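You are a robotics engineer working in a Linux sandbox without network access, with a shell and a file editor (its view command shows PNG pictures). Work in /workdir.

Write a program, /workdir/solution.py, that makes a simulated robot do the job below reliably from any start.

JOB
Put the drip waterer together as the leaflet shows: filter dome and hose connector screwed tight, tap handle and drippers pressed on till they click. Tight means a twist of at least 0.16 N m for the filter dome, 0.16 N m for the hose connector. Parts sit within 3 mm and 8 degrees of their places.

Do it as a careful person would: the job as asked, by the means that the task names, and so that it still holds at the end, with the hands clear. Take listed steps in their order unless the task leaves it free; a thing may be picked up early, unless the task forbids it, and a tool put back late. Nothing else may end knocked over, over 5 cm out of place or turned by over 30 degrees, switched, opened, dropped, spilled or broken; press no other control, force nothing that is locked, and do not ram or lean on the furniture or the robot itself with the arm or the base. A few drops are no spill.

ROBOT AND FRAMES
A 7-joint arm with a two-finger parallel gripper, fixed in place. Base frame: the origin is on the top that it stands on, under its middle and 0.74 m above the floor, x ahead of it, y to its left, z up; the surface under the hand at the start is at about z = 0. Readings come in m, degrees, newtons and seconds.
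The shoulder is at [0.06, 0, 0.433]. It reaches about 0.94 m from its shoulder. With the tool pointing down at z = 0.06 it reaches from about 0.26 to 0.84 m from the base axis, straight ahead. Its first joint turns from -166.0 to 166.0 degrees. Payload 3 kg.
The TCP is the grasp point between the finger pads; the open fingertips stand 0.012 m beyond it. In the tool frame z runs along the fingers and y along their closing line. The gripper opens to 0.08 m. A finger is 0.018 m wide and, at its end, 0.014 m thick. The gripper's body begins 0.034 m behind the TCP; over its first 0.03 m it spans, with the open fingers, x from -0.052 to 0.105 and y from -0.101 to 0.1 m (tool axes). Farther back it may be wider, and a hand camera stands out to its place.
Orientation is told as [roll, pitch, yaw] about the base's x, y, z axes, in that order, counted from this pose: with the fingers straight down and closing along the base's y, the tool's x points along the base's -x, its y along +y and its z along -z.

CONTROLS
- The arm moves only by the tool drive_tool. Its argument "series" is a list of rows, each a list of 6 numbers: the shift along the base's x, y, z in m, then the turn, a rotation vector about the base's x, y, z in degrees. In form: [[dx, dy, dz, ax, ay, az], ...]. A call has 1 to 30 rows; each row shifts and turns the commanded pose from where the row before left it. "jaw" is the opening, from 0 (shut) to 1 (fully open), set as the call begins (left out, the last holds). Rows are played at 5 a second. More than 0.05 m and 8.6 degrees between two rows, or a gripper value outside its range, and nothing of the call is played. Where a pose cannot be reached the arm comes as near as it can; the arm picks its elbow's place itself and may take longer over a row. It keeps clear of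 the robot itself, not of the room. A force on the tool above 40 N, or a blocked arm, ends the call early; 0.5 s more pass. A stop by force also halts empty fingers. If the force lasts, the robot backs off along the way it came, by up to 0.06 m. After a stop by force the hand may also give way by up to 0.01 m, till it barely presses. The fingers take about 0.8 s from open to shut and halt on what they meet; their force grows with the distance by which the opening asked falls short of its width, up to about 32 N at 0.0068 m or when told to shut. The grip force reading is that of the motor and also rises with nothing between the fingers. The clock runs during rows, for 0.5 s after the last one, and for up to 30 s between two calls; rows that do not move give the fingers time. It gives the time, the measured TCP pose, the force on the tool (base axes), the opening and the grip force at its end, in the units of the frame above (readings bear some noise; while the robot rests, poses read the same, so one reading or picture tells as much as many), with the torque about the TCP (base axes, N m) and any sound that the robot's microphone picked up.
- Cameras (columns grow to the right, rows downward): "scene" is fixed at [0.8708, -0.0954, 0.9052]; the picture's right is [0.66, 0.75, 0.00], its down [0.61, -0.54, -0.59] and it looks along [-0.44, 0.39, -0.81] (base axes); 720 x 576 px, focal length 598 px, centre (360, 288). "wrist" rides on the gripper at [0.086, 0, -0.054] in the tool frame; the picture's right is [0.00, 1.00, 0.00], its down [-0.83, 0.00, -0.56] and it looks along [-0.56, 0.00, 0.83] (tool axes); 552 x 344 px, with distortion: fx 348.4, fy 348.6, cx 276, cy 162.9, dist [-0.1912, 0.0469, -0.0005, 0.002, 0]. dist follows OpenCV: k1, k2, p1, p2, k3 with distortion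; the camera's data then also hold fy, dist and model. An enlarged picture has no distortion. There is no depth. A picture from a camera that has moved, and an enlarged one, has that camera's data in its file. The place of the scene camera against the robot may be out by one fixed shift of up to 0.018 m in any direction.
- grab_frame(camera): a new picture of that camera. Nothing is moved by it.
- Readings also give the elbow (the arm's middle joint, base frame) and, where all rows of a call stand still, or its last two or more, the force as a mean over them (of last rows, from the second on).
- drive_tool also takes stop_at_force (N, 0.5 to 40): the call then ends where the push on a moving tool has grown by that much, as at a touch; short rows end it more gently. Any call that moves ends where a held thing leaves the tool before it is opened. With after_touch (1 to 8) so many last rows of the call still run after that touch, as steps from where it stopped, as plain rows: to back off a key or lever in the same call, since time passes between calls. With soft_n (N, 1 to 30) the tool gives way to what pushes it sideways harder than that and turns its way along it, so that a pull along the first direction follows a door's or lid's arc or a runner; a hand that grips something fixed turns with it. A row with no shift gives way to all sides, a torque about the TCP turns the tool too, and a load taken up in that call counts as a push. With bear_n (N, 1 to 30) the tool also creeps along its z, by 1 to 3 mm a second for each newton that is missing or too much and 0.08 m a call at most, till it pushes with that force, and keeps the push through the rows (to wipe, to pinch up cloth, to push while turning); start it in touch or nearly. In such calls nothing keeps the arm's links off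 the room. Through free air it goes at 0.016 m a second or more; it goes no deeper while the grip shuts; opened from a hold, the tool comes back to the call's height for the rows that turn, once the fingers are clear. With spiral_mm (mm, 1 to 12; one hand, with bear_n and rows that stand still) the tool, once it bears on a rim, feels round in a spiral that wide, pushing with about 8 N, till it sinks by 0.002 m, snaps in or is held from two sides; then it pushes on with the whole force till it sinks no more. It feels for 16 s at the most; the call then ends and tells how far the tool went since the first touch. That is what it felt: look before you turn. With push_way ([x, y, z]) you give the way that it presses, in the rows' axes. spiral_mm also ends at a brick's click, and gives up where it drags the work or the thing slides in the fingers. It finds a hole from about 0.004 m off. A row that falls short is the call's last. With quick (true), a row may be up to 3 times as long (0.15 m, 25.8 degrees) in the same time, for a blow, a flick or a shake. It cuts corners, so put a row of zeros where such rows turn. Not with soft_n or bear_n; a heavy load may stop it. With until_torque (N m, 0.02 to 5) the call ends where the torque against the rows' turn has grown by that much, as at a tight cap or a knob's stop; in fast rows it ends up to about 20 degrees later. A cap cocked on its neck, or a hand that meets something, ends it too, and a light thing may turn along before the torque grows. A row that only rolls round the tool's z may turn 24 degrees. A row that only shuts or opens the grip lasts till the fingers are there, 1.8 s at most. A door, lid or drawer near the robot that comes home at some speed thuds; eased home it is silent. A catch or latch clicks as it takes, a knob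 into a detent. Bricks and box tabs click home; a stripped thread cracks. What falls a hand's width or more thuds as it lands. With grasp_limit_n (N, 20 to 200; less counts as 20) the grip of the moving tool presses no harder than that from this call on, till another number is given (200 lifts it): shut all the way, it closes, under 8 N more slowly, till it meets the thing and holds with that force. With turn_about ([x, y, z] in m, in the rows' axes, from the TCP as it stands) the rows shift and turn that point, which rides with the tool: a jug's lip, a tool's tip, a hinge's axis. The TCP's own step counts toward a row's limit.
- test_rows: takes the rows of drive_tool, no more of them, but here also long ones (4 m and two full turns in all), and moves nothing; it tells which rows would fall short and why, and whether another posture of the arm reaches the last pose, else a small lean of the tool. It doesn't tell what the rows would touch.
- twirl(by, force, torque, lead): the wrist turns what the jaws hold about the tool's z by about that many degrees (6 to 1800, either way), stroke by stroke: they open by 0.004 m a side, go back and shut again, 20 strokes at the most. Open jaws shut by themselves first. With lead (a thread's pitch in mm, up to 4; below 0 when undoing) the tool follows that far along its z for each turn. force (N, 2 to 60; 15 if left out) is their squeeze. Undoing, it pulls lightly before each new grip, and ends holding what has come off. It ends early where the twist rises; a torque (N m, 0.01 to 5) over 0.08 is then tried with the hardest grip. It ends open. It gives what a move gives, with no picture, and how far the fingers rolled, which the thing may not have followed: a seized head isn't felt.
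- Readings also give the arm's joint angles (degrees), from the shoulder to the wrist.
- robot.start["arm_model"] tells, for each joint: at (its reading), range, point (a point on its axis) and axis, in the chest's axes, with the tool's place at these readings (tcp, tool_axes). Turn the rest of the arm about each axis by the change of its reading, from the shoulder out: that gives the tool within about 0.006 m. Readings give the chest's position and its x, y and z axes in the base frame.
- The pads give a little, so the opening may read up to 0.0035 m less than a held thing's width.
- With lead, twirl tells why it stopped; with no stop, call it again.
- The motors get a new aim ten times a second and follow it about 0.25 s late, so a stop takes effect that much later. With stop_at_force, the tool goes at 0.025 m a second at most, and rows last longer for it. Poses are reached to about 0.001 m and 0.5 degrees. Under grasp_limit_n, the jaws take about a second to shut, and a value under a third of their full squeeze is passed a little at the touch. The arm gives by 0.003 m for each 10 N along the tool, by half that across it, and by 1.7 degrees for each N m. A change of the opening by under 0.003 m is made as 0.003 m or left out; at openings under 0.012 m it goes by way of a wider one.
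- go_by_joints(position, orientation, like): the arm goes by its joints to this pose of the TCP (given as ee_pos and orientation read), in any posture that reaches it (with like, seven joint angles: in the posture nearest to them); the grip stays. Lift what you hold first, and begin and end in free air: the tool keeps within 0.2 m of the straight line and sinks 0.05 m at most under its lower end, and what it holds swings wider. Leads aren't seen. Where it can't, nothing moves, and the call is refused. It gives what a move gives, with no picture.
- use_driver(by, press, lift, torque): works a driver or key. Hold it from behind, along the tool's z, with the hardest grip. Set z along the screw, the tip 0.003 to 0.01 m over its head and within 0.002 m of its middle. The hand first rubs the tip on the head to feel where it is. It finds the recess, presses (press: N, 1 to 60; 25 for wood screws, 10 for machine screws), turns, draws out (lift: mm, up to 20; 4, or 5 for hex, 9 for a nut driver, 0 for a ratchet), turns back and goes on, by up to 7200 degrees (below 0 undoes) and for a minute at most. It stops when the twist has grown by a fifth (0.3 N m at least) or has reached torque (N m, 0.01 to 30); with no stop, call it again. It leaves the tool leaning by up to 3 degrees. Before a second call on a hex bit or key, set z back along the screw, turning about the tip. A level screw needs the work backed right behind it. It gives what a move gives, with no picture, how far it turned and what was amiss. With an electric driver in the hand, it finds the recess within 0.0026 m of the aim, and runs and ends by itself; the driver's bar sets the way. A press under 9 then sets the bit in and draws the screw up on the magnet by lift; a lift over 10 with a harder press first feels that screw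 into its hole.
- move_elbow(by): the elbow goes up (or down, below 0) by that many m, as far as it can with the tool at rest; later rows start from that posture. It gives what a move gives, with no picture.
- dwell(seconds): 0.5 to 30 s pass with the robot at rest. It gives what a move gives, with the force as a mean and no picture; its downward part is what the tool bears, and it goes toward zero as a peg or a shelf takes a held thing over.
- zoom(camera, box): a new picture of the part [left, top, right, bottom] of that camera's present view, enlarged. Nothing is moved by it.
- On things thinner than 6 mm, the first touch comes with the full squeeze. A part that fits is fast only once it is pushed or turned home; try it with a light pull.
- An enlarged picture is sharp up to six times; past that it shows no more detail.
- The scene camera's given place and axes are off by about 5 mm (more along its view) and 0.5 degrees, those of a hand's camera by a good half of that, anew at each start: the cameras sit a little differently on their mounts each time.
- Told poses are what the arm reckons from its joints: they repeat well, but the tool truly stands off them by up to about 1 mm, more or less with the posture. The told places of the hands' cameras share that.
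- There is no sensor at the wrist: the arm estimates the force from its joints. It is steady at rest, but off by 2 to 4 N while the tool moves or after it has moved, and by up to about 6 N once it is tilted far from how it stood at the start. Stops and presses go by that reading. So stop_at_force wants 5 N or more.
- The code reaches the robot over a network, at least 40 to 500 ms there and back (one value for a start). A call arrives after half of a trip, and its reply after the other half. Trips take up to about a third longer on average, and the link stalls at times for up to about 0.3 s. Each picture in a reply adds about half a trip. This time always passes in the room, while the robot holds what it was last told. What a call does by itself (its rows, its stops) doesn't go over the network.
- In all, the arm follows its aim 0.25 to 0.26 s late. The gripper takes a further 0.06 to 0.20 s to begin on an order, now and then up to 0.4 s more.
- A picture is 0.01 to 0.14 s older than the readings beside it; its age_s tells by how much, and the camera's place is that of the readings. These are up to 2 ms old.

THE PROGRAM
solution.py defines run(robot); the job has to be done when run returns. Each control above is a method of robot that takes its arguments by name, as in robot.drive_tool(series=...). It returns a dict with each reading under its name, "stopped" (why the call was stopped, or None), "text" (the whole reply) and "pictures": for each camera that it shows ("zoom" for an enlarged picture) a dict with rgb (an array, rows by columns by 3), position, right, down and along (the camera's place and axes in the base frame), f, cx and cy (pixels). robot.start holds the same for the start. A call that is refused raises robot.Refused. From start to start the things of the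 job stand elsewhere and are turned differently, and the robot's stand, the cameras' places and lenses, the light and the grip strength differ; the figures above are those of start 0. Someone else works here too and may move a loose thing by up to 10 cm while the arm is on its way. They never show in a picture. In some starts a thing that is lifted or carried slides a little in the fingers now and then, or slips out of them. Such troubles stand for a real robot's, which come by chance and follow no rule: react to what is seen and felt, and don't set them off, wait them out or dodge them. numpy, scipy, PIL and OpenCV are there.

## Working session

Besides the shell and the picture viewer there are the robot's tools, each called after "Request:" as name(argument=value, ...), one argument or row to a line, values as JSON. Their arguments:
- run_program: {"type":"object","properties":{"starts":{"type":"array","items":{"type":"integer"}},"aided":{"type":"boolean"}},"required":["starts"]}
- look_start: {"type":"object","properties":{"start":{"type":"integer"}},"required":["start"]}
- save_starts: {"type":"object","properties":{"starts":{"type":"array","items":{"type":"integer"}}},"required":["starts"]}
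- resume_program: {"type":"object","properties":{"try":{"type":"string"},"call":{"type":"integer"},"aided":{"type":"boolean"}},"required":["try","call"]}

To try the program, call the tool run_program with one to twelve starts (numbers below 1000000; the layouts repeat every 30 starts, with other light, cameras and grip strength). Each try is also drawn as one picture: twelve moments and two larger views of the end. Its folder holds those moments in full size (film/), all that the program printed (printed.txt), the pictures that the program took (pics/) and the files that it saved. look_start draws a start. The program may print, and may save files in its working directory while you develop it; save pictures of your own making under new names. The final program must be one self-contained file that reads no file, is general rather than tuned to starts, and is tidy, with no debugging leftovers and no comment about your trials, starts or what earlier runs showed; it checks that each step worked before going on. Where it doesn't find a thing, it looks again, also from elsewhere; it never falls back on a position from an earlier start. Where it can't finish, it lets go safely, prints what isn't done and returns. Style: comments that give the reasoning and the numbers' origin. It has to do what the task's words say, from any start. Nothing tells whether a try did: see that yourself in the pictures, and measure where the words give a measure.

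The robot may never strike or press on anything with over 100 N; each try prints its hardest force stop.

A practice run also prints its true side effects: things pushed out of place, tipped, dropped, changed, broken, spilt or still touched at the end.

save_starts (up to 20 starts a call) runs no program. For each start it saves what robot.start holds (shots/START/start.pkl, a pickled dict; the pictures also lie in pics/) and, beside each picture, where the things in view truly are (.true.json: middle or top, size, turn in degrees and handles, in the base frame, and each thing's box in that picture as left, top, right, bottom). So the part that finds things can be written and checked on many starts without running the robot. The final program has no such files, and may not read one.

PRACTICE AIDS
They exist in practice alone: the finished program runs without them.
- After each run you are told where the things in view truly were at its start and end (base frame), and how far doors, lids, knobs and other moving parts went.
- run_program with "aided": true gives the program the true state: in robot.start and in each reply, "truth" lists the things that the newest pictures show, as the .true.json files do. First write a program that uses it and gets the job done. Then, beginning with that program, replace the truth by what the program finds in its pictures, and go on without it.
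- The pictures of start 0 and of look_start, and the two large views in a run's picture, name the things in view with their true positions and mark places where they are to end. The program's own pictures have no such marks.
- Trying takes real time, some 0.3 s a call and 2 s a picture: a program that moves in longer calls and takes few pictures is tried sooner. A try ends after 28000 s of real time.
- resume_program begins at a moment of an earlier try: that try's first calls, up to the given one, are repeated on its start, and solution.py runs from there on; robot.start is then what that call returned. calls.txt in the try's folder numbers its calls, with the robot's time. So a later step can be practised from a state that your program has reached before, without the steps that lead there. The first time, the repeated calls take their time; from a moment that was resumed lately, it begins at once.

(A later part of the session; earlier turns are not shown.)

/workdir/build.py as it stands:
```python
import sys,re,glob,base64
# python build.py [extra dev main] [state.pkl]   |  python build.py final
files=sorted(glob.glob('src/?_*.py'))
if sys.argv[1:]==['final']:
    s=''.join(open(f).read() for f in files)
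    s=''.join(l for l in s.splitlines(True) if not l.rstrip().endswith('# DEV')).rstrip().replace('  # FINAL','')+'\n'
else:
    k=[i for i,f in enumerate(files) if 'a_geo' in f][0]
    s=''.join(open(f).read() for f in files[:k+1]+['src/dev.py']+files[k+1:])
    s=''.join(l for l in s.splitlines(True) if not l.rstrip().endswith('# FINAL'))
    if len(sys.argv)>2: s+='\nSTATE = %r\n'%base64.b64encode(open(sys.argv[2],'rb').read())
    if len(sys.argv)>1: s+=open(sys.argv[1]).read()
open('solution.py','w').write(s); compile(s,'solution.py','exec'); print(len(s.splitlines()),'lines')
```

Request:
run_program(
  starts=[300,301,302,303,304,305,306,307,308,309,310,311],
)

```text
start 300: the program ran to its end; ended at 1338 s after 1032 calls; force stops 0; side effects: none; picture: runs/051_start300/film.png
truly, at the start (base frame, m): sealing ring middle [0.19, 0.37, 0.021], turned 0.0 degrees; filter cartridge middle [0.138, 0.43, 0.032], turned 65.0 degrees; filter dome middle [0.079, 0.389, 0.038], turned -7.0 degrees; hose connector middle [0.255, 0.229, 0.021], turned 42.0 degrees; tap handle middle [0.69, 0.203, 0.016], turned 43.0 degrees; red dripper middle [0.72, 0.319, 0.018], turned 126.0 degrees; black dripper middle [0.703, 0.414, 0.018], turned 0.0 degrees; green dripper middle [0.823, 0.364, 0.018], turned -11.0 degrees; white dripper middle [0.787, 0.412, 0.018], turned -9.0 degrees; waterer leaflet middle [0.44, 0.585, 0.134], turned 0.0 degrees; drip manifold middle [0.44, 0.31, 0.039], turned 0.0 degrees; watering board middle [0.44, 0.315, 0.009], turned 0.0 degrees
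truly, at the end (base frame, m): sealing ring middle [0.42, 0.31, 0.056], turned 73.0 degrees; filter dome middle [0.421, 0.311, 0.088], turned -30.0 degrees; hose connector middle [0.296, 0.311, 0.072], turned -141.0 degrees; tap handle middle [0.353, 0.311, 0.07], turned -180.0 degrees; red dripper middle [0.487, 0.311, 0.067], turned 16.0 degrees; black dripper middle [0.522, 0.311, 0.067], turned -22.0 degrees; green dripper middle [0.557, 0.311, 0.067], turned -16.0 degrees; white dripper middle [0.592, 0.311, 0.067], turned -145.0 degrees; drip manifold middle [0.441, 0.311, 0.039], turned 0.0 degrees; watering board middle [0.44, 0.315, 0.009], turned 0.0 degrees; waterer leaflet middle [0.44, 0.585, 0.134], turned 0.0 degrees
the black dripper has slipped out; trying again
The drip waterer is put together.

start 301: the program ran to its end; ended at 1466 s after 1046 calls; force stops 0; side effects: none; picture: runs/051_start301/film.png
truly, at the start (base frame, m): sealing ring middle [0.552, 0.028, 0.021], turned -135.0 degrees; filter cartridge middle [0.628, 0.163, 0.032], turned -125.0 degrees; filter dome middle [0.611, 0.099, 0.038], turned -56.0 degrees; hose connector middle [0.296, 0.063, 0.021], turned -103.0 degrees; tap handle middle [0.402, 0.123, 0.016], turned 109.0 degrees; red dripper middle [0.15, -0.308, 0.018], turned -56.0 degrees; black dripper middle [0.075, -0.382, 0.017], turned -108.0 degrees; green dripper middle [0.407, -0.233, 0.018], turned 156.0 degrees; white dripper middle [0.126, -0.417, 0.017], turned -104.0 degrees; waterer leaflet middle [0.527, -0.301, 0.134], turned -135.0 degrees; drip manifold middle [0.332, -0.106, 0.039], turned -135.0 degrees; watering board middle [0.336, -0.11, 0.009], turned -135.0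 degrees
truly, at the end (base frame, m): sealing ring middle [0.346, -0.091, 0.056], turned -75.0 degrees; filter dome middle [0.345, -0.092, 0.088], turned 146.0 degrees; hose connector middle [0.434, -0.004, 0.072], turned 4.0 degrees; tap handle middle [0.393, -0.044, 0.07], turned 45.0 degrees; red dripper middle [0.299, -0.139, 0.067], turned -116.0 degrees; black dripper middle [0.274, -0.164, 0.067], turned -139.0 degrees; green dripper middle [0.249, -0.188, 0.067], turned -153.0 degrees; white dripper middle [0.224, -0.213, 0.067], turned -99.0 degrees; drip manifold middle [0.331, -0.106, 0.039], turned -135.0 degrees; watering board middle [0.336, -0.11, 0.009], turned -135.0 degrees; waterer leaflet middle [0.527, -0.301, 0.134], turned -135.0 degrees
the arm was stopped on its way: the held thing left the tool; the commanded pose is now the measured one; trying again
the arm was stopped on its way: the held thing left the tool; the commanded pose is now the measured one; trying again
the arm was stopped on its way: the held thing left the tool; the commanded pose is now the measured one; trying again
The drip waterer is put together.

start 302: the program ran to its end; ended at 1488 s after 1084 calls; force stops 0; side effects: none; picture: runs/051_start302/film.png
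truly, at the start (base frame, m): sealing ring middle [0.37, -0.09, 0.021], turned -90.0 degrees; filter cartridge middle [0.45, -0.215, 0.032], turned -161.0 degrees; filter dome middle [0.319, 0.043, 0.038], turned -179.0 degrees; hose connector middle [0.06, -0.255, 0.013], turned -83.0 degrees; tap handle middle [0.171, -0.257, 0.016], turned 150.0 degrees; red dripper middle [0.262, -0.705, 0.018], turned -123.0 degrees; black dripper middle [0.448, -0.664, 0.018], turned 24.0 degrees; green dripper middle [0.464, -0.573, 0.018], turned -70.0 degrees; white dripper middle [0.3, -0.651, 0.018], turned -48.0 degrees; drip manifold middle [0.31, -0.34, 0.039], turned -90.0 degrees; waterer leaflet middle [0.586, -0.34, 0.134], turned -90.0 degrees; watering board middle [0.315, -0.34, 0.009], turned -90.0 degrees
truly, at the end (base frame, m): sealing ring middle [0.31, -0.32, 0.056], turned -166.0 degrees; filter dome middle [0.31, -0.32, 0.088], turned -126.0 degrees; hose connector middle [0.31, -0.195, 0.072], turned -115.0 degrees; tap handle middle [0.31, -0.252, 0.07], turned -90.0 degrees; red dripper middle [0.31, -0.386, 0.067], turned -98.0 degrees; black dripper middle [0.31, -0.421, 0.067], turned -144.0 degrees; green dripper middle [0.31, -0.456, 0.067], turned -127.0 degrees; white dripper middle [0.311, -0.491, 0.067], turned -92.0 degrees; drip manifold middle [0.31, -0.34, 0.039], turned -90.0 degrees; watering board middle [0.315, -0.34, 0.009], turned -90.0 degrees; waterer leaflet middle [0.586, -0.34, 0.134], turned -90.0 degrees
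the hose connector has slipped out; trying again
things have moved round the red dripper; trying again
the arm was stopped on its way: the held thing left the tool; the commanded pose is now the measured one; trying again
the arm was stopped on its way: the held thing left the tool; the commanded pose is now the measured one; trying again
The drip waterer is put together.

start 303: the program ran to its end; ended at 1424 s after 1135 calls; force stops 0; side effects: none; picture: runs/051_start303/film.png
truly, at the start (base frame, m): sealing ring middle [0.37, 0.11, 0.021], turned -90.0 degrees; filter cartridge middle [0.449, 0.024, 0.032], turned 19.0 degrees; filter dome middle [0.285, 0.217, 0.038], turned -170.0 degrees; hose connector middle [0.188, 0.084, 0.021], turned 163.0 degrees; tap handle middle [0.199, -0.295, 0.016], turned -114.0 degrees; red dripper middle [0.448, -0.381, 0.018], turned -35.0 degrees; black dripper middle [0.408, -0.498, 0.018], turned 103.0 degrees; green dripper middle [0.277, -0.535, 0.018], turned 144.0 degrees; white dripper middle [0.396, -0.379, 0.018], turned 58.0 degrees; waterer leaflet middle [0.586, -0.14, 0.134], turned -90.0 degrees; drip manifold middle [0.31, -0.14, 0.039], turned -90.0 degrees; watering board middle [0.315, -0.14, 0.009], turned -90.0 degrees
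truly, at the end (base frame, m): sealing ring middle [0.309, -0.121, 0.056], turned -149.0 degrees; filter dome middle [0.309, -0.121, 0.088], turned -59.0 degrees; hose connector middle [0.309, 0.004, 0.072], turned 27.0 degrees; tap handle middle [0.309, -0.053, 0.07], turned -90.0 degrees; red dripper middle [0.309, -0.187, 0.067], turned 4.0 degrees; black dripper middle [0.309, -0.222, 0.067], turned -38.0 degrees; green dripper middle [0.309, -0.257, 0.067], turned -35.0 degrees; white dripper middle [0.309, -0.292, 0.067], turned -129.0 degrees; drip manifold middle [0.309, -0.141, 0.039], turned -90.0 degrees; watering board middle [0.315, -0.14, 0.009], turned -90.0 degrees; waterer leaflet middle [0.586, -0.14, 0.134], turned -90.0 degrees
truly, parts that move: right window sash turns from 0 (shut) to 80 (open) degrees: 0 at the start, 0 to 0 on the way, 0 at the end
the arm was stopped on its way: the held thing left the tool; the commanded pose is now the measured one; trying again
the arm was stopped on its way: the held thing left the tool; the commanded pose is now the measured one; trying again
the arm was stopped on its way: the held thing left the tool; the commanded pose is now the measured one; trying again
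the arm was stopped on its way: the held thing left the tool; the commanded pose is now the measured one; trying again
the arm was stopped on its way: the held thing left the tool; the commanded pose is now the measured one; trying again
go_by_joints was refused: it found no way there; nothing moved; trying again
The drip waterer is put together.

start 304: the program ran to its end; ended at 1499 s after 1005 calls; force stops 0; side effects: none; picture: runs/051_start304/film.png
truly, at the start (base frame, m): sealing ring middle [0.19, 0.37, 0.021], turned 0.0 degrees; filter cartridge middle [0.079, 0.368, 0.032], turned 16.0 degrees; filter dome middle [0.12, 0.29, 0.038], turned 0.0 degrees; hose connector middle [0.497, 0.158, 0.021], turned 17.0 degrees; tap handle middle [0.583, 0.129, 0.01], turned 130.0 degrees; red dripper middle [0.808, 0.396, 0.018], turned 47.0 degrees; black dripper middle [0.676, 0.39, 0.018], turned 63.0 degrees; green dripper middle [0.675, 0.45, 0.018], turned -23.0 degrees; white dripper middle [0.667, 0.294, 0.018], turned 29.0 degrees; drip manifold middle [0.44, 0.31, 0.039], turned 0.0 degrees; waterer leaflet middle [0.44, 0.585, 0.134], turned 0.0 degrees; watering board middle [0.44, 0.315, 0.009], turned 0.0 degrees
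truly, at the end (base frame, m): sealing ring middle [0.42, 0.311, 0.056], turned 75.0 degrees; filter dome middle [0.42, 0.311, 0.088], turned 159.0 degrees; hose connector middle [0.295, 0.311, 0.072], turned -114.0 degrees; tap handle middle [0.352, 0.311, 0.07], turned -180.0 degrees; red dripper middle [0.486, 0.311, 0.067], turned -23.0 degrees; black dripper middle [0.521, 0.311, 0.067], turned 61.0 degrees; green dripper middle [0.556, 0.311, 0.067], turned 42.0 degrees; white dripper middle [0.591, 0.311, 0.067], turned -124.0 degrees; drip manifold middle [0.44, 0.311, 0.039], turned 0.0 degrees; watering board middle [0.44, 0.315, 0.009], turned 0.0 degrees; waterer leaflet middle [0.44, 0.585, 0.134], turned 0.0 degrees
the arm was stopped on its way: the held thing left the tool; the commanded pose is now the measured one; trying again
the spot for the hose connector is no longer free; trying again
the arm was stopped on its way: the held thing left the tool; the commanded pose is now the measured one; trying again
The drip waterer is put together.

start 305: the program ran to its end; ended at 1757 s after 1406 calls; force stops 0; side effects: none; picture: runs/051_start305/film.png
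truly, at the start (base frame, m): sealing ring middle [0.37, 0.61, 0.021], turned -90.0 degrees; filter cartridge middle [0.426, 0.585, 0.032], turned -106.0 degrees; filter dome middle [0.427, 0.68, 0.038], turned 12.0 degrees; hose connector middle [0.173, 0.441, 0.021], turned -9.0 degrees; tap handle middle [0.11, 0.383, 0.014], turned 111.0 degrees; red dripper middle [0.413, 0.094, 0.018], turned -167.0 degrees; black dripper middle [0.39, 0.054, 0.018], turned 35.0 degrees; green dripper middle [0.311, 0.034, 0.018], turned -151.0 degrees; white dripper middle [0.453, 0.158, 0.018], turned 111.0 degrees; waterer leaflet middle [0.586, 0.36, 0.134], turned -90.0 degrees; drip manifold middle [0.31, 0.36, 0.039], turned -90.0 degrees; watering board middle [0.315, 0.36, 0.009], turned -90.0 degrees
truly, at the end (base frame, m): sealing ring middle [0.309, 0.38, 0.056], turned -166.0 degrees; filter dome middle [0.309, 0.379, 0.088], turned 19.0 degrees; hose connector middle [0.309, 0.504, 0.072], turned -103.0 degrees; tap handle middle [0.309, 0.447, 0.07], turned -90.0 degrees; red dripper middle [0.309, 0.313, 0.067], turned -156.0 degrees; black dripper middle [0.309, 0.278, 0.067], turned 86.0 degrees; green dripper middle [0.309, 0.243, 0.067], turned -97.0 degrees; white dripper middle [0.309, 0.208, 0.067], turned 161.0 degrees; drip manifold middle [0.309, 0.359, 0.039], turned -90.0 degrees; watering board middle [0.315, 0.36, 0.009], turned -90.0 degrees; waterer leaflet middle [0.586, 0.36, 0.134], turned -90.0 degrees
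the arm was stopped on its way: the held thing left the tool; the commanded pose is now the measured one; trying again
things have moved round the tap handle; trying again
the arm was stopped on its way: the held thing left the tool; the commanded pose is now the measured one; trying again
the arm was stopped on its way: the held thing left the tool; the commanded pose is now the measured one; trying again
the arm was stopped on its way: the held thing left the tool; the commanded pose is now the measured one; trying again
go_by_joints was refused: it found no way there; nothing moved; trying again
the white dripper does not sit right; trying again
The drip waterer is put together.

start 306: the program ran to its end; ended at 1274 s after 960 calls; force stops 0; side effects: none; picture: runs/051_start306/film.png
truly, at the start (base frame, m): sealing ring middle [0.19, 0.37, 0.021], turned 0.0 degrees; filter cartridge middle [0.044, 0.302, 0.032], turned -36.0 degrees; filter dome middle [0.082, 0.368, 0.038], turned 127.0 degrees; hose connector middle [0.385, 0.12, 0.013], turned 22.0 degrees; tap handle middle [0.568, 0.144, 0.014], turned -29.0 degrees; red dripper middle [0.713, 0.252, 0.018], turned -105.0 degrees; black dripper middle [0.702, 0.357, 0.018], turned 82.0 degrees; green dripper middle [0.721, 0.402, 0.018], turned -24.0 degrees; white dripper middle [0.825, 0.252, 0.018], turned 98.0 degrees; drip manifold middle [0.44, 0.31, 0.039], turned 0.0 degrees
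truly, at the end (base frame, m): sealing ring middle [0.421, 0.31, 0.056], turned 74.0 degrees; filter dome middle [0.421, 0.31, 0.088], turned -1.0 degrees; hose connector middle [0.296, 0.31, 0.072], turned -37.0 degrees; tap handle middle [0.353, 0.31, 0.07], turned 0.0 degrees; red dripper middle [0.487, 0.31, 0.067], turned -96.0 degrees; black dripper middle [0.522, 0.31, 0.067], turned 92.0 degrees; green dripper middle [0.557, 0.31, 0.067], turned 45.0 degrees; white dripper middle [0.592, 0.31, 0.067], turned -99.0 degrees; drip manifold middle [0.441, 0.31, 0.039], turned 0.0 degrees; watering board middle [0.441, 0.315, 0.009], turned 0.0 degrees; waterer leaflet middle [0.44, 0.585, 0.134], turned 0.0 degrees
The drip waterer is put together.

start 307: the program ran to its end; ended at 1283 s after 932 calls; force stops 0; side effects: none; picture: runs/051_start307/film.png
truly, at the start (base frame, m): sealing ring middle [0.622, 0.099, 0.021], turned -135.0 degrees; filter cartridge middle [0.682, 0.059, 0.032], turned -121.0 degrees; filter dome middle [0.671, 0.17, 0.038], turned 5.0 degrees; hose connector middle [0.325, 0.143, 0.013], turned -132.0 degrees; tap handle middle [0.455, 0.249, 0.015], turned -44.0 degrees; red dripper middle [0.254, -0.327, 0.018], turned 44.0 degrees; green dripper middle [0.376, -0.273, 0.018], turned 176.0 degrees; white dripper middle [0.173, -0.29, 0.018], turned 65.0 degrees; drip manifold middle [0.403, -0.035, 0.039], turned -135.0 degrees
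truly, at the end (base frame, m): sealing ring middle [0.416, -0.021, 0.056], turned 149.0 degrees; filter dome middle [0.416, -0.021, 0.088], turned 27.0 degrees; hose connector middle [0.505, 0.067, 0.072], turned -27.0 degrees; tap handle middle [0.464, 0.027, 0.07], turned -135.0 degrees; red dripper middle [0.369, -0.068, 0.067], turned -78.0 degrees; black dripper middle [0.345, -0.093, 0.067], turned -14.0 degrees; green dripper middle [0.32, -0.117, 0.067], turned -118.0 degrees; white dripper middle [0.295, -0.142, 0.067], turned -9.0 degrees; drip manifold middle [0.402, -0.036, 0.039], turned -135.0 degrees; watering board middle [0.406, -0.039, 0.009], turned -135.0 degrees; waterer leaflet middle [0.598, -0.23, 0.134], turned -135.0 degrees
the filter cartridge has slipped out; trying again
the arm was stopped on its way: the held thing left the tool; the commanded pose is now the measured one; trying again
The drip waterer is put together.

start 308: the program ran to its end; ended at 1350 s after 944 calls; force stops 0; side effects: none; picture: runs/051_start308/film.png
truly, at the start (base frame, m): sealing ring middle [0.19, 0.37, 0.021], turned 0.0 degrees; filter cartridge middle [0.133, 0.275, 0.032], turned -28.0 degrees; filter dome middle [0.105, 0.412, 0.038], turned -31.0 degrees; hose connector middle [0.289, 0.164, 0.021], turned -80.0 degrees; tap handle middle [0.505, 0.143, 0.014], turned -83.0 degrees; red dripper middle [0.804, 0.249, 0.018], turned -89.0 degrees; black dripper middle [0.669, 0.399, 0.018], turned -94.0 degrees; green dripper middle [0.798, 0.301, 0.018], turned -31.0 degrees; white dripper middle [0.699, 0.453, 0.018], turned -120.0 degrees
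truly, at the end (base frame, m): sealing ring middle [0.421, 0.312, 0.056], turned 74.0 degrees; filter dome middle [0.421, 0.311, 0.088], turned -87.0 degrees; hose connector middle [0.296, 0.311, 0.072], turned 74.0 degrees; tap handle middle [0.353, 0.311, 0.07], turned -180.0 degrees; red dripper middle [0.487, 0.311, 0.067], turned 46.0 degrees; black dripper middle [0.522, 0.311, 0.067], turned -19.0 degrees; green dripper middle [0.557, 0.311, 0.067], turned -3.0 degrees; white dripper middle [0.592, 0.311, 0.067], turned -51.0 degrees; drip manifold middle [0.441, 0.311, 0.039], turned 0.0 degrees; watering board middle [0.44, 0.316, 0.009], turned 0.0 degrees; waterer leaflet middle [0.44, 0.586, 0.134], turned 0.0 degrees
the arm was stopped on its way: the held thing left the tool; the commanded pose is now the measured one; trying again
the fingers met something before the white dripper; trying again
The drip waterer is put together.

start 309: the program ran to its end; ended at 1318 s after 901 calls; force stops 0; side effects: none; picture: runs/051_start309/film.png
truly, at the start (base frame, m): sealing ring middle [0.09, 0.37, 0.021], turned 0.0 degrees; filter cartridge middle [0.112, 0.308, 0.032], turned -25.0 degrees; filter dome middle [0.015, 0.4, 0.038], turned 174.0 degrees; hose connector middle [0.41, 0.195, 0.021], turned -113.0 degrees; tap handle middle [0.472, 0.146, 0.015], turned -95.0 degrees; red dripper middle [0.652, 0.283, 0.018], turned -108.0 degrees; black dripper middle [0.615, 0.442, 0.018], turned -159.0 degrees; green dripper middle [0.39, 0.455, 0.018], turned 98.0 degrees; white dripper middle [0.709, 0.384, 0.018], turned 98.0 degrees; waterer leaflet middle [0.34, 0.585, 0.134], turned 0.0 degrees; drip manifold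 middle [0.34, 0.31, 0.039], turned 0.0 degrees; watering board middle [0.34, 0.315, 0.009], turned 0.0 degrees
truly, at the end (base frame, m): sealing ring middle [0.321, 0.309, 0.056], turned 73.0 degrees; filter dome middle [0.321, 0.309, 0.088], turned -63.0 degrees; hose connector middle [0.196, 0.309, 0.072], turned 40.0 degrees; tap handle middle [0.253, 0.309, 0.07], turned -180.0 degrees; red dripper middle [0.387, 0.309, 0.067], turned -28.0 degrees; black dripper middle [0.422, 0.309, 0.067], turned -81.0 degrees; green dripper middle [0.457, 0.309, 0.067], turned 39.0 degrees; white dripper middle [0.492, 0.309, 0.067], turned 71.0 degrees; drip manifold middle [0.341, 0.309, 0.039], turned 0.0 degrees; watering board middle [0.341, 0.315, 0.009], turned 0.0 degrees; waterer leaflet middle [0.34, 0.585, 0.134], turned 0.0 degrees
The drip waterer is put together.

start 310: the program ran to its end; ended at 1174 s after 886 calls; force stops 0; side effects: none; picture: runs/051_start310/film.png
truly, at the start (base frame, m): sealing ring middle [0.255, 0.269, 0.021], turned -45.0 degrees; filter cartridge middle [0.18, 0.243, 0.032], turned -130.0 degrees; filter dome middle [0.15, 0.325, 0.038], turned 142.0 degrees; hose connector middle [0.19, -0.052, 0.013], turned 47.0 degrees; tap handle middle [0.31, -0.132, 0.008], turned 120.0 degrees; red dripper middle [0.675, -0.221, 0.018], turned 141.0 degrees; black dripper middle [0.629, -0.144, 0.018], turned -93.0 degrees; green dripper middle [0.647, -0.254, 0.018], turned -42.0 degrees; white dripper middle [0.678, -0.162, 0.018], turned 163.0 degrees; waterer leaflet middle [0.584, 0.244, 0.134], turned -45.0 degrees; drip manifold middle [0.389, 0.049, 0.039], turned -45.0 degrees; watering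 board middle [0.392, 0.053, 0.009], turned -45.0 degrees
truly, at the end (base frame, m): sealing ring middle [0.376, 0.062, 0.056], turned -103.0 degrees; filter dome middle [0.375, 0.063, 0.088], turned -46.0 degrees; hose connector middle [0.287, 0.151, 0.072], turned -101.0 degrees; tap handle middle [0.327, 0.111, 0.07], turned -45.0 degrees; red dripper middle [0.422, 0.016, 0.067], turned -51.0 degrees; black dripper middle [0.447, -0.009, 0.067], turned -31.0 degrees; green dripper middle [0.471, -0.033, 0.067], turned -16.0 degrees; white dripper middle [0.496, -0.058, 0.067], turned -56.0 degrees; drip manifold middle [0.389, 0.049, 0.039], turned -45.0 degrees; watering board middle [0.393, 0.053, 0.009], turned -45.0 degrees; waterer leaflet middle [0.584, 0.244, 0.134], turned -45.0 degrees
the hose connector was missed; trying again
the hose connector was missed; trying again
the hose connector was missed; trying again
The drip waterer is put together.

start 311: the program ran to its end; ended at 1238 s after 885 calls; force stops 0; side effects: none; picture: runs/051_start311/film.png
truly, at the start (base frame, m): sealing ring middle [0.37, 0.61, 0.021], turned -90.0 degrees; filter cartridge middle [0.418, 0.668, 0.032], turned -174.0 degrees; filter dome middle [0.373, 0.729, 0.038], turned 54.0 degrees; hose connector middle [0.146, 0.47, 0.016], turned 64.0 degrees; tap handle middle [0.205, 0.311, 0.016], turned 113.0 degrees; red dripper middle [0.41, 0.078, 0.018], turned -18.0 degrees; black dripper middle [0.413, 0.133, 0.018], turned -86.0 degrees; green dripper middle [0.463, 0.172, 0.018], turned 176.0 degrees; white dripper middle [0.392, -0.001, 0.018], turned 71.0 degrees; drip manifold middle [0.31, 0.36, 0.039], turned -90.0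 degrees; watering board middle [0.315, 0.36, 0.009], turned -90.0 degrees
truly, at the end (base frame, m): sealing ring middle [0.309, 0.38, 0.056], turned -166.0 degrees; filter dome middle [0.309, 0.38, 0.088], turned 27.0 degrees; hose connector middle [0.309, 0.505, 0.072], turned 107.0 degrees; tap handle middle [0.309, 0.448, 0.07], turned 90.0 degrees; red dripper middle [0.31, 0.314, 0.067], turned -165.0 degrees; black dripper middle [0.31, 0.279, 0.067], turned -26.0 degrees; green dripper middle [0.31, 0.244, 0.067], turned -105.0 degrees; white dripper middle [0.31, 0.209, 0.067], turned -11.0 degrees; drip manifold middle [0.309, 0.36, 0.039], turned -90.0 degrees; watering board middle [0.315, 0.36, 0.009], turned -90.0 degrees; waterer leaflet middle [0.585, 0.36, 0.134], turned -90.0 degrees
The drip waterer is put together.
```

```bash
cd /workdir; grep -v "^   g" runs/051_start310/log.txt | grep -B12 "connector was missed" | grep -v "go_by\|dwell" | cut -c1-185 | head -36; echo ------; grep -h -B3 "^refused" runs/051_start30[35]/log.txt | cut -c1-200
```

```text
located hose connector [189.92, -51.89, 13.32] tilt 107.98 heading 91.95
take hose connector x (109, 0) 56.41 6.85
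   . 378.6 drive [0.0, 0.0, 0.0, 0.0, 0.0, 0.0] {'jaw': 0.7125} [219.0, -139.6, 109.2] [35.8, -8.8, 53.7] F [0.3, 1.0, 2.3] T [-0.14, -0.29, 0.11] w 56.1 0.1  
recheck [0.85, 0.87, 0.87] [-0.13, 0.12, 0.08, -0.23, 0.41, 1.3]
   . 385.0 drive [-15.6, 22.3, -18.1, -0.1, 0.6, 1.5]  [197.7, -65.8, 27.5] [19.2, 54.3, -31.0] F [2.6, 1.3, 1.5] T [-0.22, 0.05, 0.39] w 56.1 0.0  
   . 387.4 drive [-2.9, 5.2, -4.2, -0.1, 0.0, -0.2] {'stop_at_force': 7} [194.9, -61.2, 23.5] [19.3, 54.3, -30.9] F [2.2, 0.5, 1.1] T [-0.1, -0.08, 0.36] w 56.1 0.0  
pick error [-0.06, -0.31, -0.54, 0.1, 0.15, -0.28]
   . 388.3 drive [0.0, 0.0, 0.0, 0.0, 0.0, 0.0] {'jaw': 0.0, 'grasp_limit_n': 200} [194.9, -61.4, 23.5] [19.3, 54.3, -31.4] F [2.0, 0.9, 1.2] T [-0.1, -0.15, 0.28] w 33.7 28.8  
   . 389.2 drive [0.0, 0.0, 0.0, 0.0, 0.0, 0.0] {'jaw': 0.7125} [194.9, -61.4, 23.4] [18.8, 54.7, -31.8] F [1.6, 0.8, 1.3] T [-0.07, -0.19, 0.29] w 56.8 0.1  
TROUBLE the hose connector was missed
--
located hose connector [195.34, -50.97, 13.79] tilt 108.01 heading 99.92
take hose connector x (109, 0) 51.99 5.2
   . 423.1 drive [0.0, 0.0, 0.0, 0.0, 0.0, 0.0] {'jaw': 0.6125} [279.5, -70.8, 109.5] [36.0, -9.0, 113.6] F [1.4, 3.9, 2.5] T [-0.31, -0.17, 0.32] w 48.6 0.0  
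recheck [0.81, 0.97, 0.84] [-0.62, 0.38, -0.13, 0.14, 0.11, 0.26]
   . 429.8 drive [-18.3, 17.9, -19.9, -0.0, 0.1, 0.2]  [212.7, -67.6, 23.1] [0.2, 52.2, -43.9] F [2.2, 1.8, 2.0] T [-0.22, -0.12, 0.33] w 48.6 0.0  
   . 432.4 drive [-4.9, 4.4, -5.2, -0.1, 0.0, 0.2] {'stop_at_force': 7} [208.2, -63.2, 17.5] [-0.1, 51.9, -43.9] F [2.1, 1.2, 3.0] T [-0.18, -0.05, 0.29] w 48.6 0.0  
pick error [-0.47, 0.31, 0.03, 0.06, -0.27, 0.07]
   . 433.5 drive [0.0, 0.0, 0.0, 0.0, 0.0, 0.0] {'jaw': 0.0, 'grasp_limit_n': 200} [208.2, -63.2, 17.5] [-0.1, 51.9, -43.9] F [2.4, 1.5, 3.0] T [-0.17, -0.07, 0.26] w 34.1 28.7  
   . 434.4 drive [0.0, 0.0, 0.0, 0.0, 0.0, 0.0] {'jaw': 0.6125} [208.2, -63.2, 17.4] [-0.1, 51.9, -43.9] F [2.2, 1.3, 3.1] T [-0.19, -0.06, 0.28] w 49.3 0.1  
TROUBLE the hose connector was missed
--
take hose connector x (109, 0) 33.24 6.74
   . 455.7 drive [0.0, 0.0, 0.0, 0.0, 0.0, 0.0] {'jaw': 0.7125} [284.2, -69.3, 109.9] [35.7, -9.1, 113.7] F [2.3, 3.2, 2.4] T [-0.22, 0.01, 0.23] w 57.0 0.0  
recheck [0.89, 0.78, 0.69] [0.14, 1.17, -1.21, 1.25, 0.92, 1.75]
   . 462.9 drive [-10.6, 15.2, -27.5, 1.4, 0.9, 1.6]  [205.0, -56.9, 29.5] [14.0, 32.4, -27.7] F [1.8, 0.7, 1.1] T [-0.2, 0.05, 0.15] w 57.0 0.1  
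   . 465.2 drive [-2.0, 3.7, -6.6, -0.1, -0.2, 0.2] {'stop_at_force': 7} [203.3, -52.8, 23.5] [14.2, 32.1, -27.3] F [0.7, 0.0, 0.3] T [0.0, -0.09, 0.15] w 57.0 0.0  
pick error [0.25, 0.62, -0.41, -0.07, -0.04, -0.11]
   . 466.4 drive [0.0, 0.0, 0.0, 0.0, 0.0, 0.0] {'jaw': 0.0, 'grasp_limit_n': 200} [203.3, -52.8, 23.5] [14.2, 32.1, -27.3] F [0.9, 0.1, 0.3] T [0.05, -0.08, 0.12] w 33.7 28.9  
   . 467.5 drive [0.0, 0.0, 0.0, 0.0, 0.0, 0.0] {'jaw': 0.7125} [203.3, -52.8, 23.4] [14.2, 32.1, -27.3] F [0.5, -0.1, 0.0] T [0.05, -0.08, 0.1] w 56.5 0.1  
TROUBLE the hose connector was missed
------
   . 943.4 go_by dq 2.4  [310.5, -410.4, 76.6] [-2.1, 12.5, 91.4] F [-0.1, 1.3, -0.4] T [-0.2, 0.05, -0.04] w 11.5 26.6  
   . 944.5 go_by dq 15.1  [328.6, -407.1, 78.2] [-2.1, 14.6, 91.3] F [-0.7, 1.0, -1.8] T [-0.22, -0.1, -0.06] w 11.5 26.3  
   . 946.1 go_by dq 1.8  [343.2, -402.9, 81.0] [-1.5, 17.4, 91.2] F [-0.1, 0.8, -0.3] T [-0.03, -0.1, -0.13] w 11.5 25.6  
refused go_by_joints [-38.65, 39.91, -20.44, 123.74, -108.7, -1.12, -34.79] [-30.3, 40.6, -29.5, 135.5, -51.8, -12.0, -90.1]
--
   . 1363.5 go_by dq 4.2  [393.7, 21.4, 134.2] [6.9, 2.0, -172.6] F [-0.4, 1.3, 0.3] T [-0.3, 0.12, -0.13] w 33.3 0.1  
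   . 1365.7 go_by dq 6.1  [406.6, -16.6, 158.8] [2.5, 6.8, 134.2] F [0.6, 2.2, -1.6] T [-0.38, 0.05, 0.1] w 33.3 0.0  
   . 1367.8 go_by dq 5.0  [363.7, -19.9, 169.0] [-5.9, -0.9, 81.3] F [1.7, 1.5, 0.5] T [-0.11, 0.16, 0.11] w 33.3 0.1  
refused go_by_joints [93.04, 6.72, -70.87, 168.95, 129.75, 10.17, -134.64] [65.7, 8.4, -51.2, 167.4, 73.2, 5.2, -139.1]
```

```bash
cd /workdir && grep -v "^   g" runs/051_start308/log.txt | grep -B8 "fingers met" | cut -c1-215; echo -----; grep -v "^   g" runs/051_start305/log.txt | grep -B22 -A6 "white dripper does not sit" | grep -v "go_by" | cut -c1-185
```

```text
take white dripper z (89, 0) 12.12 5.19
   . 1170.3 drive [0.0, 0.0, 0.0, 0.0, 0.0, 0.0] {'jaw': 0.5875} [691.1, 434.1, 120.2] [-0.2, 0.1, 59.8] F [2.2, -1.0, -0.2] T [0.22, 0.16, -0.1] w 47.2 0.0  
   . 1172.6 go_by dq 0.1  [704.7, 441.7, 63.1] [1.7, -11.8, 105.4] F [0.9, 1.0, -3.5] T [-0.23, 0.08, 0.0] w 47.2 0.0  
   . 1173.9 dwell  {'seconds': 0.5} [704.7, 441.9, 63.3] [1.7, -11.8, 105.3] F [0.7, 1.0, -3.4] T [-0.23, 0.06, -0.01] w 47.2 0.1  
recheck [0.98, 0.92, 0.71] [0.11, 0.02, -0.86, -0.65, 2.33, 1.39]
   . 1176.3 drive [-2.2, 6.2, -31.5, -0.5, 2.4, 1.5]  [701.7, 445.8, 39.7] [3.7, -12.2, 106.2] F [2.7, 0.4, -1.8] T [0.02, 0.24, 0.11] w 47.2 0.0  ['out of reach, approached as far as the arm can: row 3 (row 3: the 
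   . 1180.8 drive [-0.2, 3.8, -15.7, -0.3, 0.4, 0.2] {'stop_at_force': 7} [697.3, 445.6, 27.7] [3.9, -12.1, 106.2] F [2.0, -0.4, 0.0] T [0.07, 0.11, 0.12] w 47.2 0.1  
pick error [1.78, 5.45, -3.8, 0.34, -0.1, 0.12]
TROUBLE the fingers met something before the white dripper
-----
   . 1622.8 drive [0.0, 0.0, 19.0, 0.0, 0.0, 0.0]  [311.9, 205.5, 94.4] [1.9, -0.4, 134.8] F [0.4, 0.0, -1.0] T [-0.18, -0.04, -0.14] w 26.1 0.0  
   . 1623.8 drive [-3.8, 2.2, 3.1, -0.1, -0.5, 0.0]  [307.9, 207.8, 97.9] [1.5, 0.2, 134.8] F [0.8, -1.0, 0.5] T [-0.09, -0.02, 0.17] w 26.1 0.0  
   . 1624.8 drive [0.0, 0.0, 0.0, 0.0, 0.0, 0.0] {'jaw': 0.1125} [307.9, 207.8, 97.8] [1.5, 0.2, 134.8] F [0.8, -1.0, 0.3] T [-0.09, 0.0, 0.17] w 8.3 0.0  
   . 1628.5 drive [0.2, -0.1, -13.8, 0.1, 0.2, 0.0] {'stop_at_force': 5} [308.0, 207.9, 84.6] [1.5, 0.2, 134.8] F [0.2, 0.5, 2.3] T [-0.22, -0.12, 0.3] w 8.3 0.1  
   . 1630.7 drive [0.0, 0.0, 0.0, 0.0, 0.0, 0.0] {'bear_n': 15, 'push_way': [0, 0, -1]} [307.8, 207.7, 65.6] [1.5, 0.2, 134.8] F [0.8, 0.2, 2.6] T [-0.03, -0.08, 0.16] w 8.3 0.1  
press 15 -18.41 [0.8, 0.2, 2.6] 
   . 1632.9 drive [0.0, 0.0, 0.0, 0.0, 0.0, 0.0] {'bear_n': 2, 'push_way': [0, 0, -1]} [307.6, 207.5, 66.1] [1.5, 0.2, 134.8] F [1.2, 0.3, 2.5] T [-0.06, 0.01, 0.03] w 8.3 0.0  
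   . 1635.7 drive [0.0, 0.0, 47.1, 0.0, 0.0, 0.0]  [307.7, 207.5, 113.4] [1.5, 0.2, 134.8] F [0.1, 0.2, -0.7] T [-0.07, 0.0, -0.02] w 8.3 0.0  
   . 1636.8 dwell  {'seconds': 0.5} [307.7, 207.5, 113.3] [1.5, 0.2, 134.8] F [0.0, 0.1, -0.6] T [-0.05, -0.02, -0.02] w 8.3 0.1  
seated? white dripper [0.88, -0.35, -11.86, 0.01, 0.2, 0.02] 0.09 69
seated? white dripper [0.01, -0.01, -0.0, 0.0, 0.0, 0.01] 0.0 74
seated? white dripper [0.01, -0.01, -0.0, 0.0, 0.0, 0.01] 0.0 74
   . 1641.5 drive [0.0, 0.0, 0.0, 0.0, 0.0, 0.0] {'jaw': 1.0} [305.6, 205.1, 171.7] [0.2, 8.9, 49.8] F [-0.1, -0.6, -0.9] T [-0.04, -0.21, 0.05] w 79.9 0.0  
seated? white dripper [-0.19, -0.11, 0.56, 0.42, -0.54, 0.69] 0.16 70
seated? white dripper [-0.3, -0.15, 1.89, 0.53, -0.5, -0.97] 0.18 71
seated? white dripper [-0.2, -0.08, 4.9, -1.47, -1.13, 0.16] 0.1 74
   . 1644.2 drive [0.0, 0.0, 0.0, 0.0, 0.0, 0.0] {'jaw': 1.0} [304.5, 208.2, 171.7] [0.1, 9.1, -10.2] F [-0.4, -1.3, 0.9] T [-0.15, -0.15, -0.01] w 79.9 0.0  
seated? white dripper [1.0, -0.42, -5.22, 0.98, 2.47, 0.02] 0.14 67
seated? white dripper [0.78, -0.1, 0.51, 0.35, 1.81, 0.14] 0.06 69
seated? white dripper [0.6, -0.03, 6.34, 0.13, 1.89, -0.28] 0.09 75
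TROUBLE the white dripper does not sit right
   . 1645.5 drive [0.0, 0.0, 0.0, 0.0, 0.0, 0.0] {'stop_at_force': 25} [304.5, 208.2, 171.7] [0.1, 9.1, -10.2] F [-0.4, -1.3, 1.1] T [-0.15, -0.16, 0.0] w 79.9 0.0  
   . 1646.6 dwell  {'seconds': 0.5} [304.5, 208.2, 171.7] [0.1, 9.1, -10.2] F [-0.3, -1.2, 1.2] T [-0.16, -0.14, -0.01] w 79.9 0.0  
seated? white dripper [0.43, -0.25, -5.86, 0.51, 0.92, 0.28] 0.15 67
seated? white dripper [0.81, -0.22, -1.06, 0.53, 1.69, 0.23] 0.11 69
seated? white dripper [0.04, -0.2, -4.04, 0.24, 0.49, -0.33] 0.11 68
```

```bash
cd /workdir && python build.py final && cp solution.py final_v3.py; awk 'length>120' solution.py | wc -l; python -m pyflakes solution.py 2>&1 | head; grep -nE "\b(log|show|keep|trace|save_state|note)\(|open\(|pickle|truth|DEV|FINAL|QUIET" solution.py | grep -v "np\.log" | head; sed -n 1,42p solution.py; diff final_v2.py final_v3.py | grep -c '^[<>]'
```

```text
2016 lines
0
python3.13: No module named pyflakes
514:# neutral grey of brightness v = 1; a = log(red / green) and b = log(blue / green). The limits lie
769:    tone: float = None      # its log(red / green), where another part has a like colour
"""Puts the drip waterer together as its leaflet shows.

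The order is the leaflet's: sealing ring, filter cartridge, filter dome, hose connector, tap
handle, then the red, black, green and white drippers on outlets 1 to 4.

The hand's camera first finds the manifold and is calibrated on its brass fittings. Each part is
found by its colour and measured from two sides by fitting its shape to its outline. A lying part
is stood up on the mat and taken anew from above. Over its seat, part and fitting are measured
once more; then the part is lowered by feel, and laid, pushed, screwed or clicked home. Twist,
click and a last look tell whether that worked. If not, or if the part has slipped out or been
moved, it is looked for again.
"""
import itertools
from contextlib import suppress
from dataclasses import dataclass
from functools import partial

import cv2
import numpy as np
from scipy.ndimage import map_coordinates
from scipy.spatial.transform import Rotation

# ---------------------------------------------------------------------------
# Poses: 4 x 4 matrices, or stacks of them. Millimetres and degrees throughout.
# ---------------------------------------------------------------------------

UP = np.array([0.0, 0.0, 1.0])


def identity(shape):
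    T = np.zeros(shape + (4, 4))
    T[...] = np.eye(4)
    return T


def shift(x=0.0, y=0.0, z=0.0):
    T = identity(np.broadcast(x, y, z).shape)
    T[..., 0, 3], T[..., 1, 3], T[..., 2, 3] = x, y, z
    return T


def turn(axis, degrees):
39
```

Request:
run_program(
  starts=[25,26,27,28,29],
)

```text
start 25: the program ran to its end; ended at 1481 s after 1052 calls; force stops 0; side effects: none; picture: runs/052_start25/film.png
truly, at the start (base frame, m): sealing ring middle [0.37, 0.61, 0.021], turned -90.0 degrees; filter cartridge middle [0.302, 0.595, 0.032], turned 177.0 degrees; filter dome middle [0.324, 0.755, 0.038], turned -19.0 degrees; hose connector middle [0.177, 0.432, 0.021], turned 9.0 degrees; tap handle middle [0.171, 0.349, 0.016], turned -122.0 degrees; red dripper middle [0.464, 0.209, 0.018], turned -107.0 degrees; black dripper middle [0.397, 0.038, 0.018], turned 21.0 degrees; green dripper middle [0.45, 0.338, 0.018], turned -6.0 degrees; white dripper middle [0.246, -0.009, 0.018], turned 132.0 degrees; drip manifold middle [0.31, 0.36, 0.039], turned -90.0 degrees; watering board middle [0.315, 0.36, 0.009], turned -90.0 degrees
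truly, at the end (base frame, m): sealing ring middle [0.309, 0.38, 0.056], turned -13.0 degrees; filter dome middle [0.309, 0.381, 0.088], turned 23.0 degrees; hose connector middle [0.31, 0.506, 0.072], turned 141.0 degrees; tap handle middle [0.31, 0.449, 0.07], turned 90.0 degrees; red dripper middle [0.309, 0.315, 0.067], turned -42.0 degrees; black dripper middle [0.309, 0.28, 0.067], turned -73.0 degrees; green dripper middle [0.309, 0.245, 0.067], turned -74.0 degrees; white dripper middle [0.309, 0.21, 0.067], turned 163.0 degrees; drip manifold middle [0.309, 0.361, 0.039], turned -90.0 degrees; watering board middle [0.315, 0.36, 0.009], turned -90.0 degrees; waterer leaflet middle [0.585, 0.36, 0.134], turned -90.0 degrees
the hose connector has slipped out; trying again
things have moved round the tap handle; trying again
The drip waterer is put together.

start 26: the program ran to its end; ended at 1378 s after 1133 calls; force stops 0; side effects: none; picture: runs/052_start26/film.png
truly, at the start (base frame, m): sealing ring middle [0.24, 0.32, 0.021], turned 0.0 degrees; filter cartridge middle [0.255, 0.225, 0.032], turned 0.0 degrees; filter dome middle [0.121, 0.301, 0.038], turned 37.0 degrees; hose connector middle [0.601, 0.144, 0.021], turned -177.0 degrees; tap handle middle [0.5, 0.123, 0.016], turned -121.0 degrees; red dripper middle [0.699, 0.418, 0.018], turned 170.0 degrees; black dripper middle [0.646, 0.394, 0.018], turned -48.0 degrees; green dripper middle [0.756, 0.4, 0.018], turned -54.0 degrees; white dripper middle [0.748, 0.322, 0.018], turned 16.0 degrees; waterer leaflet middle [0.49, 0.535, 0.134], turned 0.0 degrees; drip manifold middle [0.49, 0.26, 0.039], turned 0.0 degrees; watering board middle [0.49, 0.265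, 0.009], turned 0.0 degrees
truly, at the end (base frame, m): sealing ring middle [0.471, 0.261, 0.056], turned -61.0 degrees; filter dome middle [0.47, 0.261, 0.088], turned -167.0 degrees; hose connector middle [0.345, 0.261, 0.072], turned 45.0 degrees; tap handle middle [0.402, 0.261, 0.07], turned -180.0 degrees; red dripper middle [0.536, 0.261, 0.067], turned -140.0 degrees; black dripper middle [0.571, 0.26, 0.067], turned -89.0 degrees; green dripper middle [0.606, 0.26, 0.067], turned -99.0 degrees; white dripper middle [0.641, 0.26, 0.067], turned -49.0 degrees; drip manifold middle [0.49, 0.261, 0.039], turned 0.0 degrees; watering board middle [0.49, 0.265, 0.009], turned 0.0 degrees; waterer leaflet middle [0.49, 0.535, 0.134], turned 0.0 degrees
The drip waterer is put together.

start 27: the program ran to its end; ended at 1239 s after 916 calls; force stops 0; side effects: none; picture: runs/052_start27/film.png
truly, at the start (base frame, m): sealing ring middle [0.37, -0.09, 0.021], turned -90.0 degrees; filter cartridge middle [0.334, -0.033, 0.032], turned 89.0 degrees; filter dome middle [0.364, 0.048, 0.038], turned -177.0 degrees; hose connector middle [0.212, -0.421, 0.021], turned 58.0 degrees; tap handle middle [0.174, -0.34, 0.016], turned -123.0 degrees; red dripper middle [0.314, -0.61, 0.018], turned -6.0 degrees; black dripper middle [0.365, -0.713, 0.018], turned 93.0 degrees; green dripper middle [0.395, -0.629, 0.018], turned 130.0 degrees; white dripper middle [0.324, -0.723, 0.018], turned 151.0 degrees; drip manifold middle [0.31, -0.34, 0.039], turned -90.0 degrees; watering board middle [0.315, -0.34, 0.009], turned -90.0 degrees; waterer leaflet middle [0.586, -0.34, 0.134], turned -90.0 degrees
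truly, at the end (base frame, m): sealing ring middle [0.311, -0.321, 0.056], turned -164.0 degrees; filter dome middle [0.311, -0.321, 0.088], turned 11.0 degrees; hose connector middle [0.311, -0.196, 0.072], turned 124.0 degrees; tap handle middle [0.311, -0.253, 0.07], turned 90.0 degrees; red dripper middle [0.311, -0.387, 0.067], turned -162.0 degrees; black dripper middle [0.311, -0.422, 0.067], turned -54.0 degrees; green dripper middle [0.311, -0.457, 0.067], turned -19.0 degrees; white dripper middle [0.311, -0.492, 0.067], turned -127.0 degrees; drip manifold middle [0.311, -0.341, 0.039], turned -90.0 degrees; watering board middle [0.316, -0.34, 0.009], turned -90.0 degrees; waterer leaflet middle [0.586, -0.34, 0.134], turned -90.0 degrees
things have moved round the red dripper; trying again
The drip waterer is put together.

start 28: the program ran to its end; ended at 1325 s after 1056 calls; force stops 0; side effects: none; picture: runs/052_start28/film.png
truly, at the start (base frame, m): sealing ring middle [0.37, -0.09, 0.021], turned -90.0 degrees; filter cartridge middle [0.427, -0.051, 0.032], turned -133.0 degrees; filter dome middle [0.294, 0.023, 0.038], turned 67.0 degrees; hose connector middle [0.14, -0.203, 0.016], turned -98.0 degrees; tap handle middle [0.181, -0.549, 0.016], turned 164.0 degrees; red dripper middle [0.468, -0.516, 0.018], turned 22.0 degrees; black dripper middle [0.427, -0.587, 0.018], turned -19.0 degrees; green dripper middle [0.397, -0.715, 0.018], turned -162.0 degrees; white dripper middle [0.351, -0.695, 0.018], turned -166.0 degrees; waterer leaflet middle [0.586, -0.34, 0.134], turned -90.0 degrees; drip manifold middle [0.31, -0.34, 0.039], turned -90.0 degrees
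truly, at the end (base frame, m): sealing ring middle [0.311, -0.318, 0.056], turned -166.0 degrees; filter dome middle [0.311, -0.319, 0.088], turned 165.0 degrees; hose connector middle [0.311, -0.194, 0.072], turned -49.0 degrees; tap handle middle [0.311, -0.251, 0.07], turned 90.0 degrees; red dripper middle [0.311, -0.385, 0.067], turned -89.0 degrees; black dripper middle [0.311, -0.42, 0.067], turned -128.0 degrees; green dripper middle [0.311, -0.455, 0.067], turned 72.0 degrees; white dripper middle [0.311, -0.49, 0.067], turned -41.0 degrees; drip manifold middle [0.311, -0.339, 0.039], turned -90.0 degrees; watering board middle [0.315, -0.34, 0.009], turned -90.0 degrees; waterer leaflet middle [0.586, -0.34, 0.134], turned -90.0 degrees
the arm was stopped on its way: the held thing left the tool; the commanded pose is now the measured one; trying again
The drip waterer is put together.

start 29: the program ran to its end; ended at 1591 s after 959 calls; force stops 1, the hardest at 40 N; side effects: none; picture: runs/052_start29/film.png
truly, at the start (base frame, m): sealing ring middle [0.14, 0.37, 0.021], turned 0.0 degrees; filter cartridge middle [0.149, 0.457, 0.032], turned -153.0 degrees; filter dome middle [0.029, 0.327, 0.038], turned -75.0 degrees; hose connector middle [0.408, 0.171, 0.021], turned -104.0 degrees; tap handle middle [0.295, 0.074, 0.014], turned 114.0 degrees; red dripper middle [0.767, 0.293, 0.018], turned 86.0 degrees; black dripper middle [0.623, 0.392, 0.018], turned -8.0 degrees; green dripper middle [0.505, 0.447, 0.018], turned -77.0 degrees; white dripper middle [0.694, 0.437, 0.018], turned -58.0 degrees; waterer leaflet middle [0.39, 0.586, 0.134], turned 0.0 degrees
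truly, at the end (base frame, m): sealing ring middle [0.37, 0.309, 0.056], turned 74.0 degrees; filter dome middle [0.37, 0.31, 0.088], turned 82.0 degrees; hose connector middle [0.245, 0.31, 0.072], turned -107.0 degrees; tap handle middle [0.302, 0.31, 0.07], turned -180.0 degrees; red dripper middle [0.436, 0.31, 0.067], turned -36.0 degrees; black dripper middle [0.471, 0.31, 0.067], turned -97.0 degrees; green dripper middle [0.506, 0.31, 0.067], turned -144.0 degrees; white dripper middle [0.541, 0.31, 0.067], turned -118.0 degrees; drip manifold middle [0.39, 0.31, 0.039], turned 0.0 degrees; watering board middle [0.39, 0.315, 0.009], turned 0.0 degrees; waterer leaflet middle [0.39, 0.586, 0.134], turned 0.0 degrees
the sealing ring does not sit right; trying again
the arm was stopped on its way: the held thing left the tool; the commanded pose is now the measured one; trying again
the arm was stopped on its way: the held thing left the tool; the commanded pose is now the measured one; trying again
The drip waterer is put together.
```

```bash
cd /workdir; ls runs/052_start29 | head; cat t24.py; python t24.py 052_start29 2>&1 | head -20; sed -n 75,110p runs/052_start29/calls.txt | awk '{printf "%s:%s:%s ", $1,$2,substr($4,1,5)}'
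```

```text
calls.txt
film
film.png
pics
printed.txt
solution.py
import sys,numpy as np
calls=[l.split() for l in open('runs/'+sys.argv[1]+'/calls.txt') if l[0].isdigit()]
t=np.array([float(c[1]) for c in calls]); d=np.diff(np.r_[0,t]); k=[c[3][0]+c[3][1] for c in calls]
s=lambda a,b:' '.join(f'{k[i]}{d[i]:.1f}' for i in range(max(a,0),min(b,len(k))))
if len(sys.argv)>2: print(s(int(sys.argv[2])-1,int(sys.argv[3])))
else:
    for i in range(2,len(k)):
        if k[i]=='dr' and d[i]<float(0.72): print(i+1,t[i],s(i-4,i),'['+s(i,i+1)+']',s(i+1,i+4))
75:111.7:go_by 76:113.0:go_by 77:114.6:go_by 78:116.1:go_by 79:117.6:go_by 80:119.2:go_by 81:120.5:go_by 82:121.8:go_by 83:123.2:dwell 84:123.7:zoom 85:124.3:zoom 86:126.3:drive 87:128.7:drive 88:130.0:drive 89:132.9:drive 90:134.3:dwell 91:134.8:zoom 92:136.4:drive 93:137.8:dwell 94:138.2:zoom 95:140.2:drive 96:141.7:drive 97:143.3:drive 98:149.2:drive 99:152.5:drive 100:154.0:dwell 101:154.4:zoom 102:157.4:go_by 103:159.7:drive 104:160.1:zoom 105:160.9:zoom 106:163.8:go_by 107:164.9:drive 108:165.4:zoom 109:166.2:zoom 110:169.3:drive 
```

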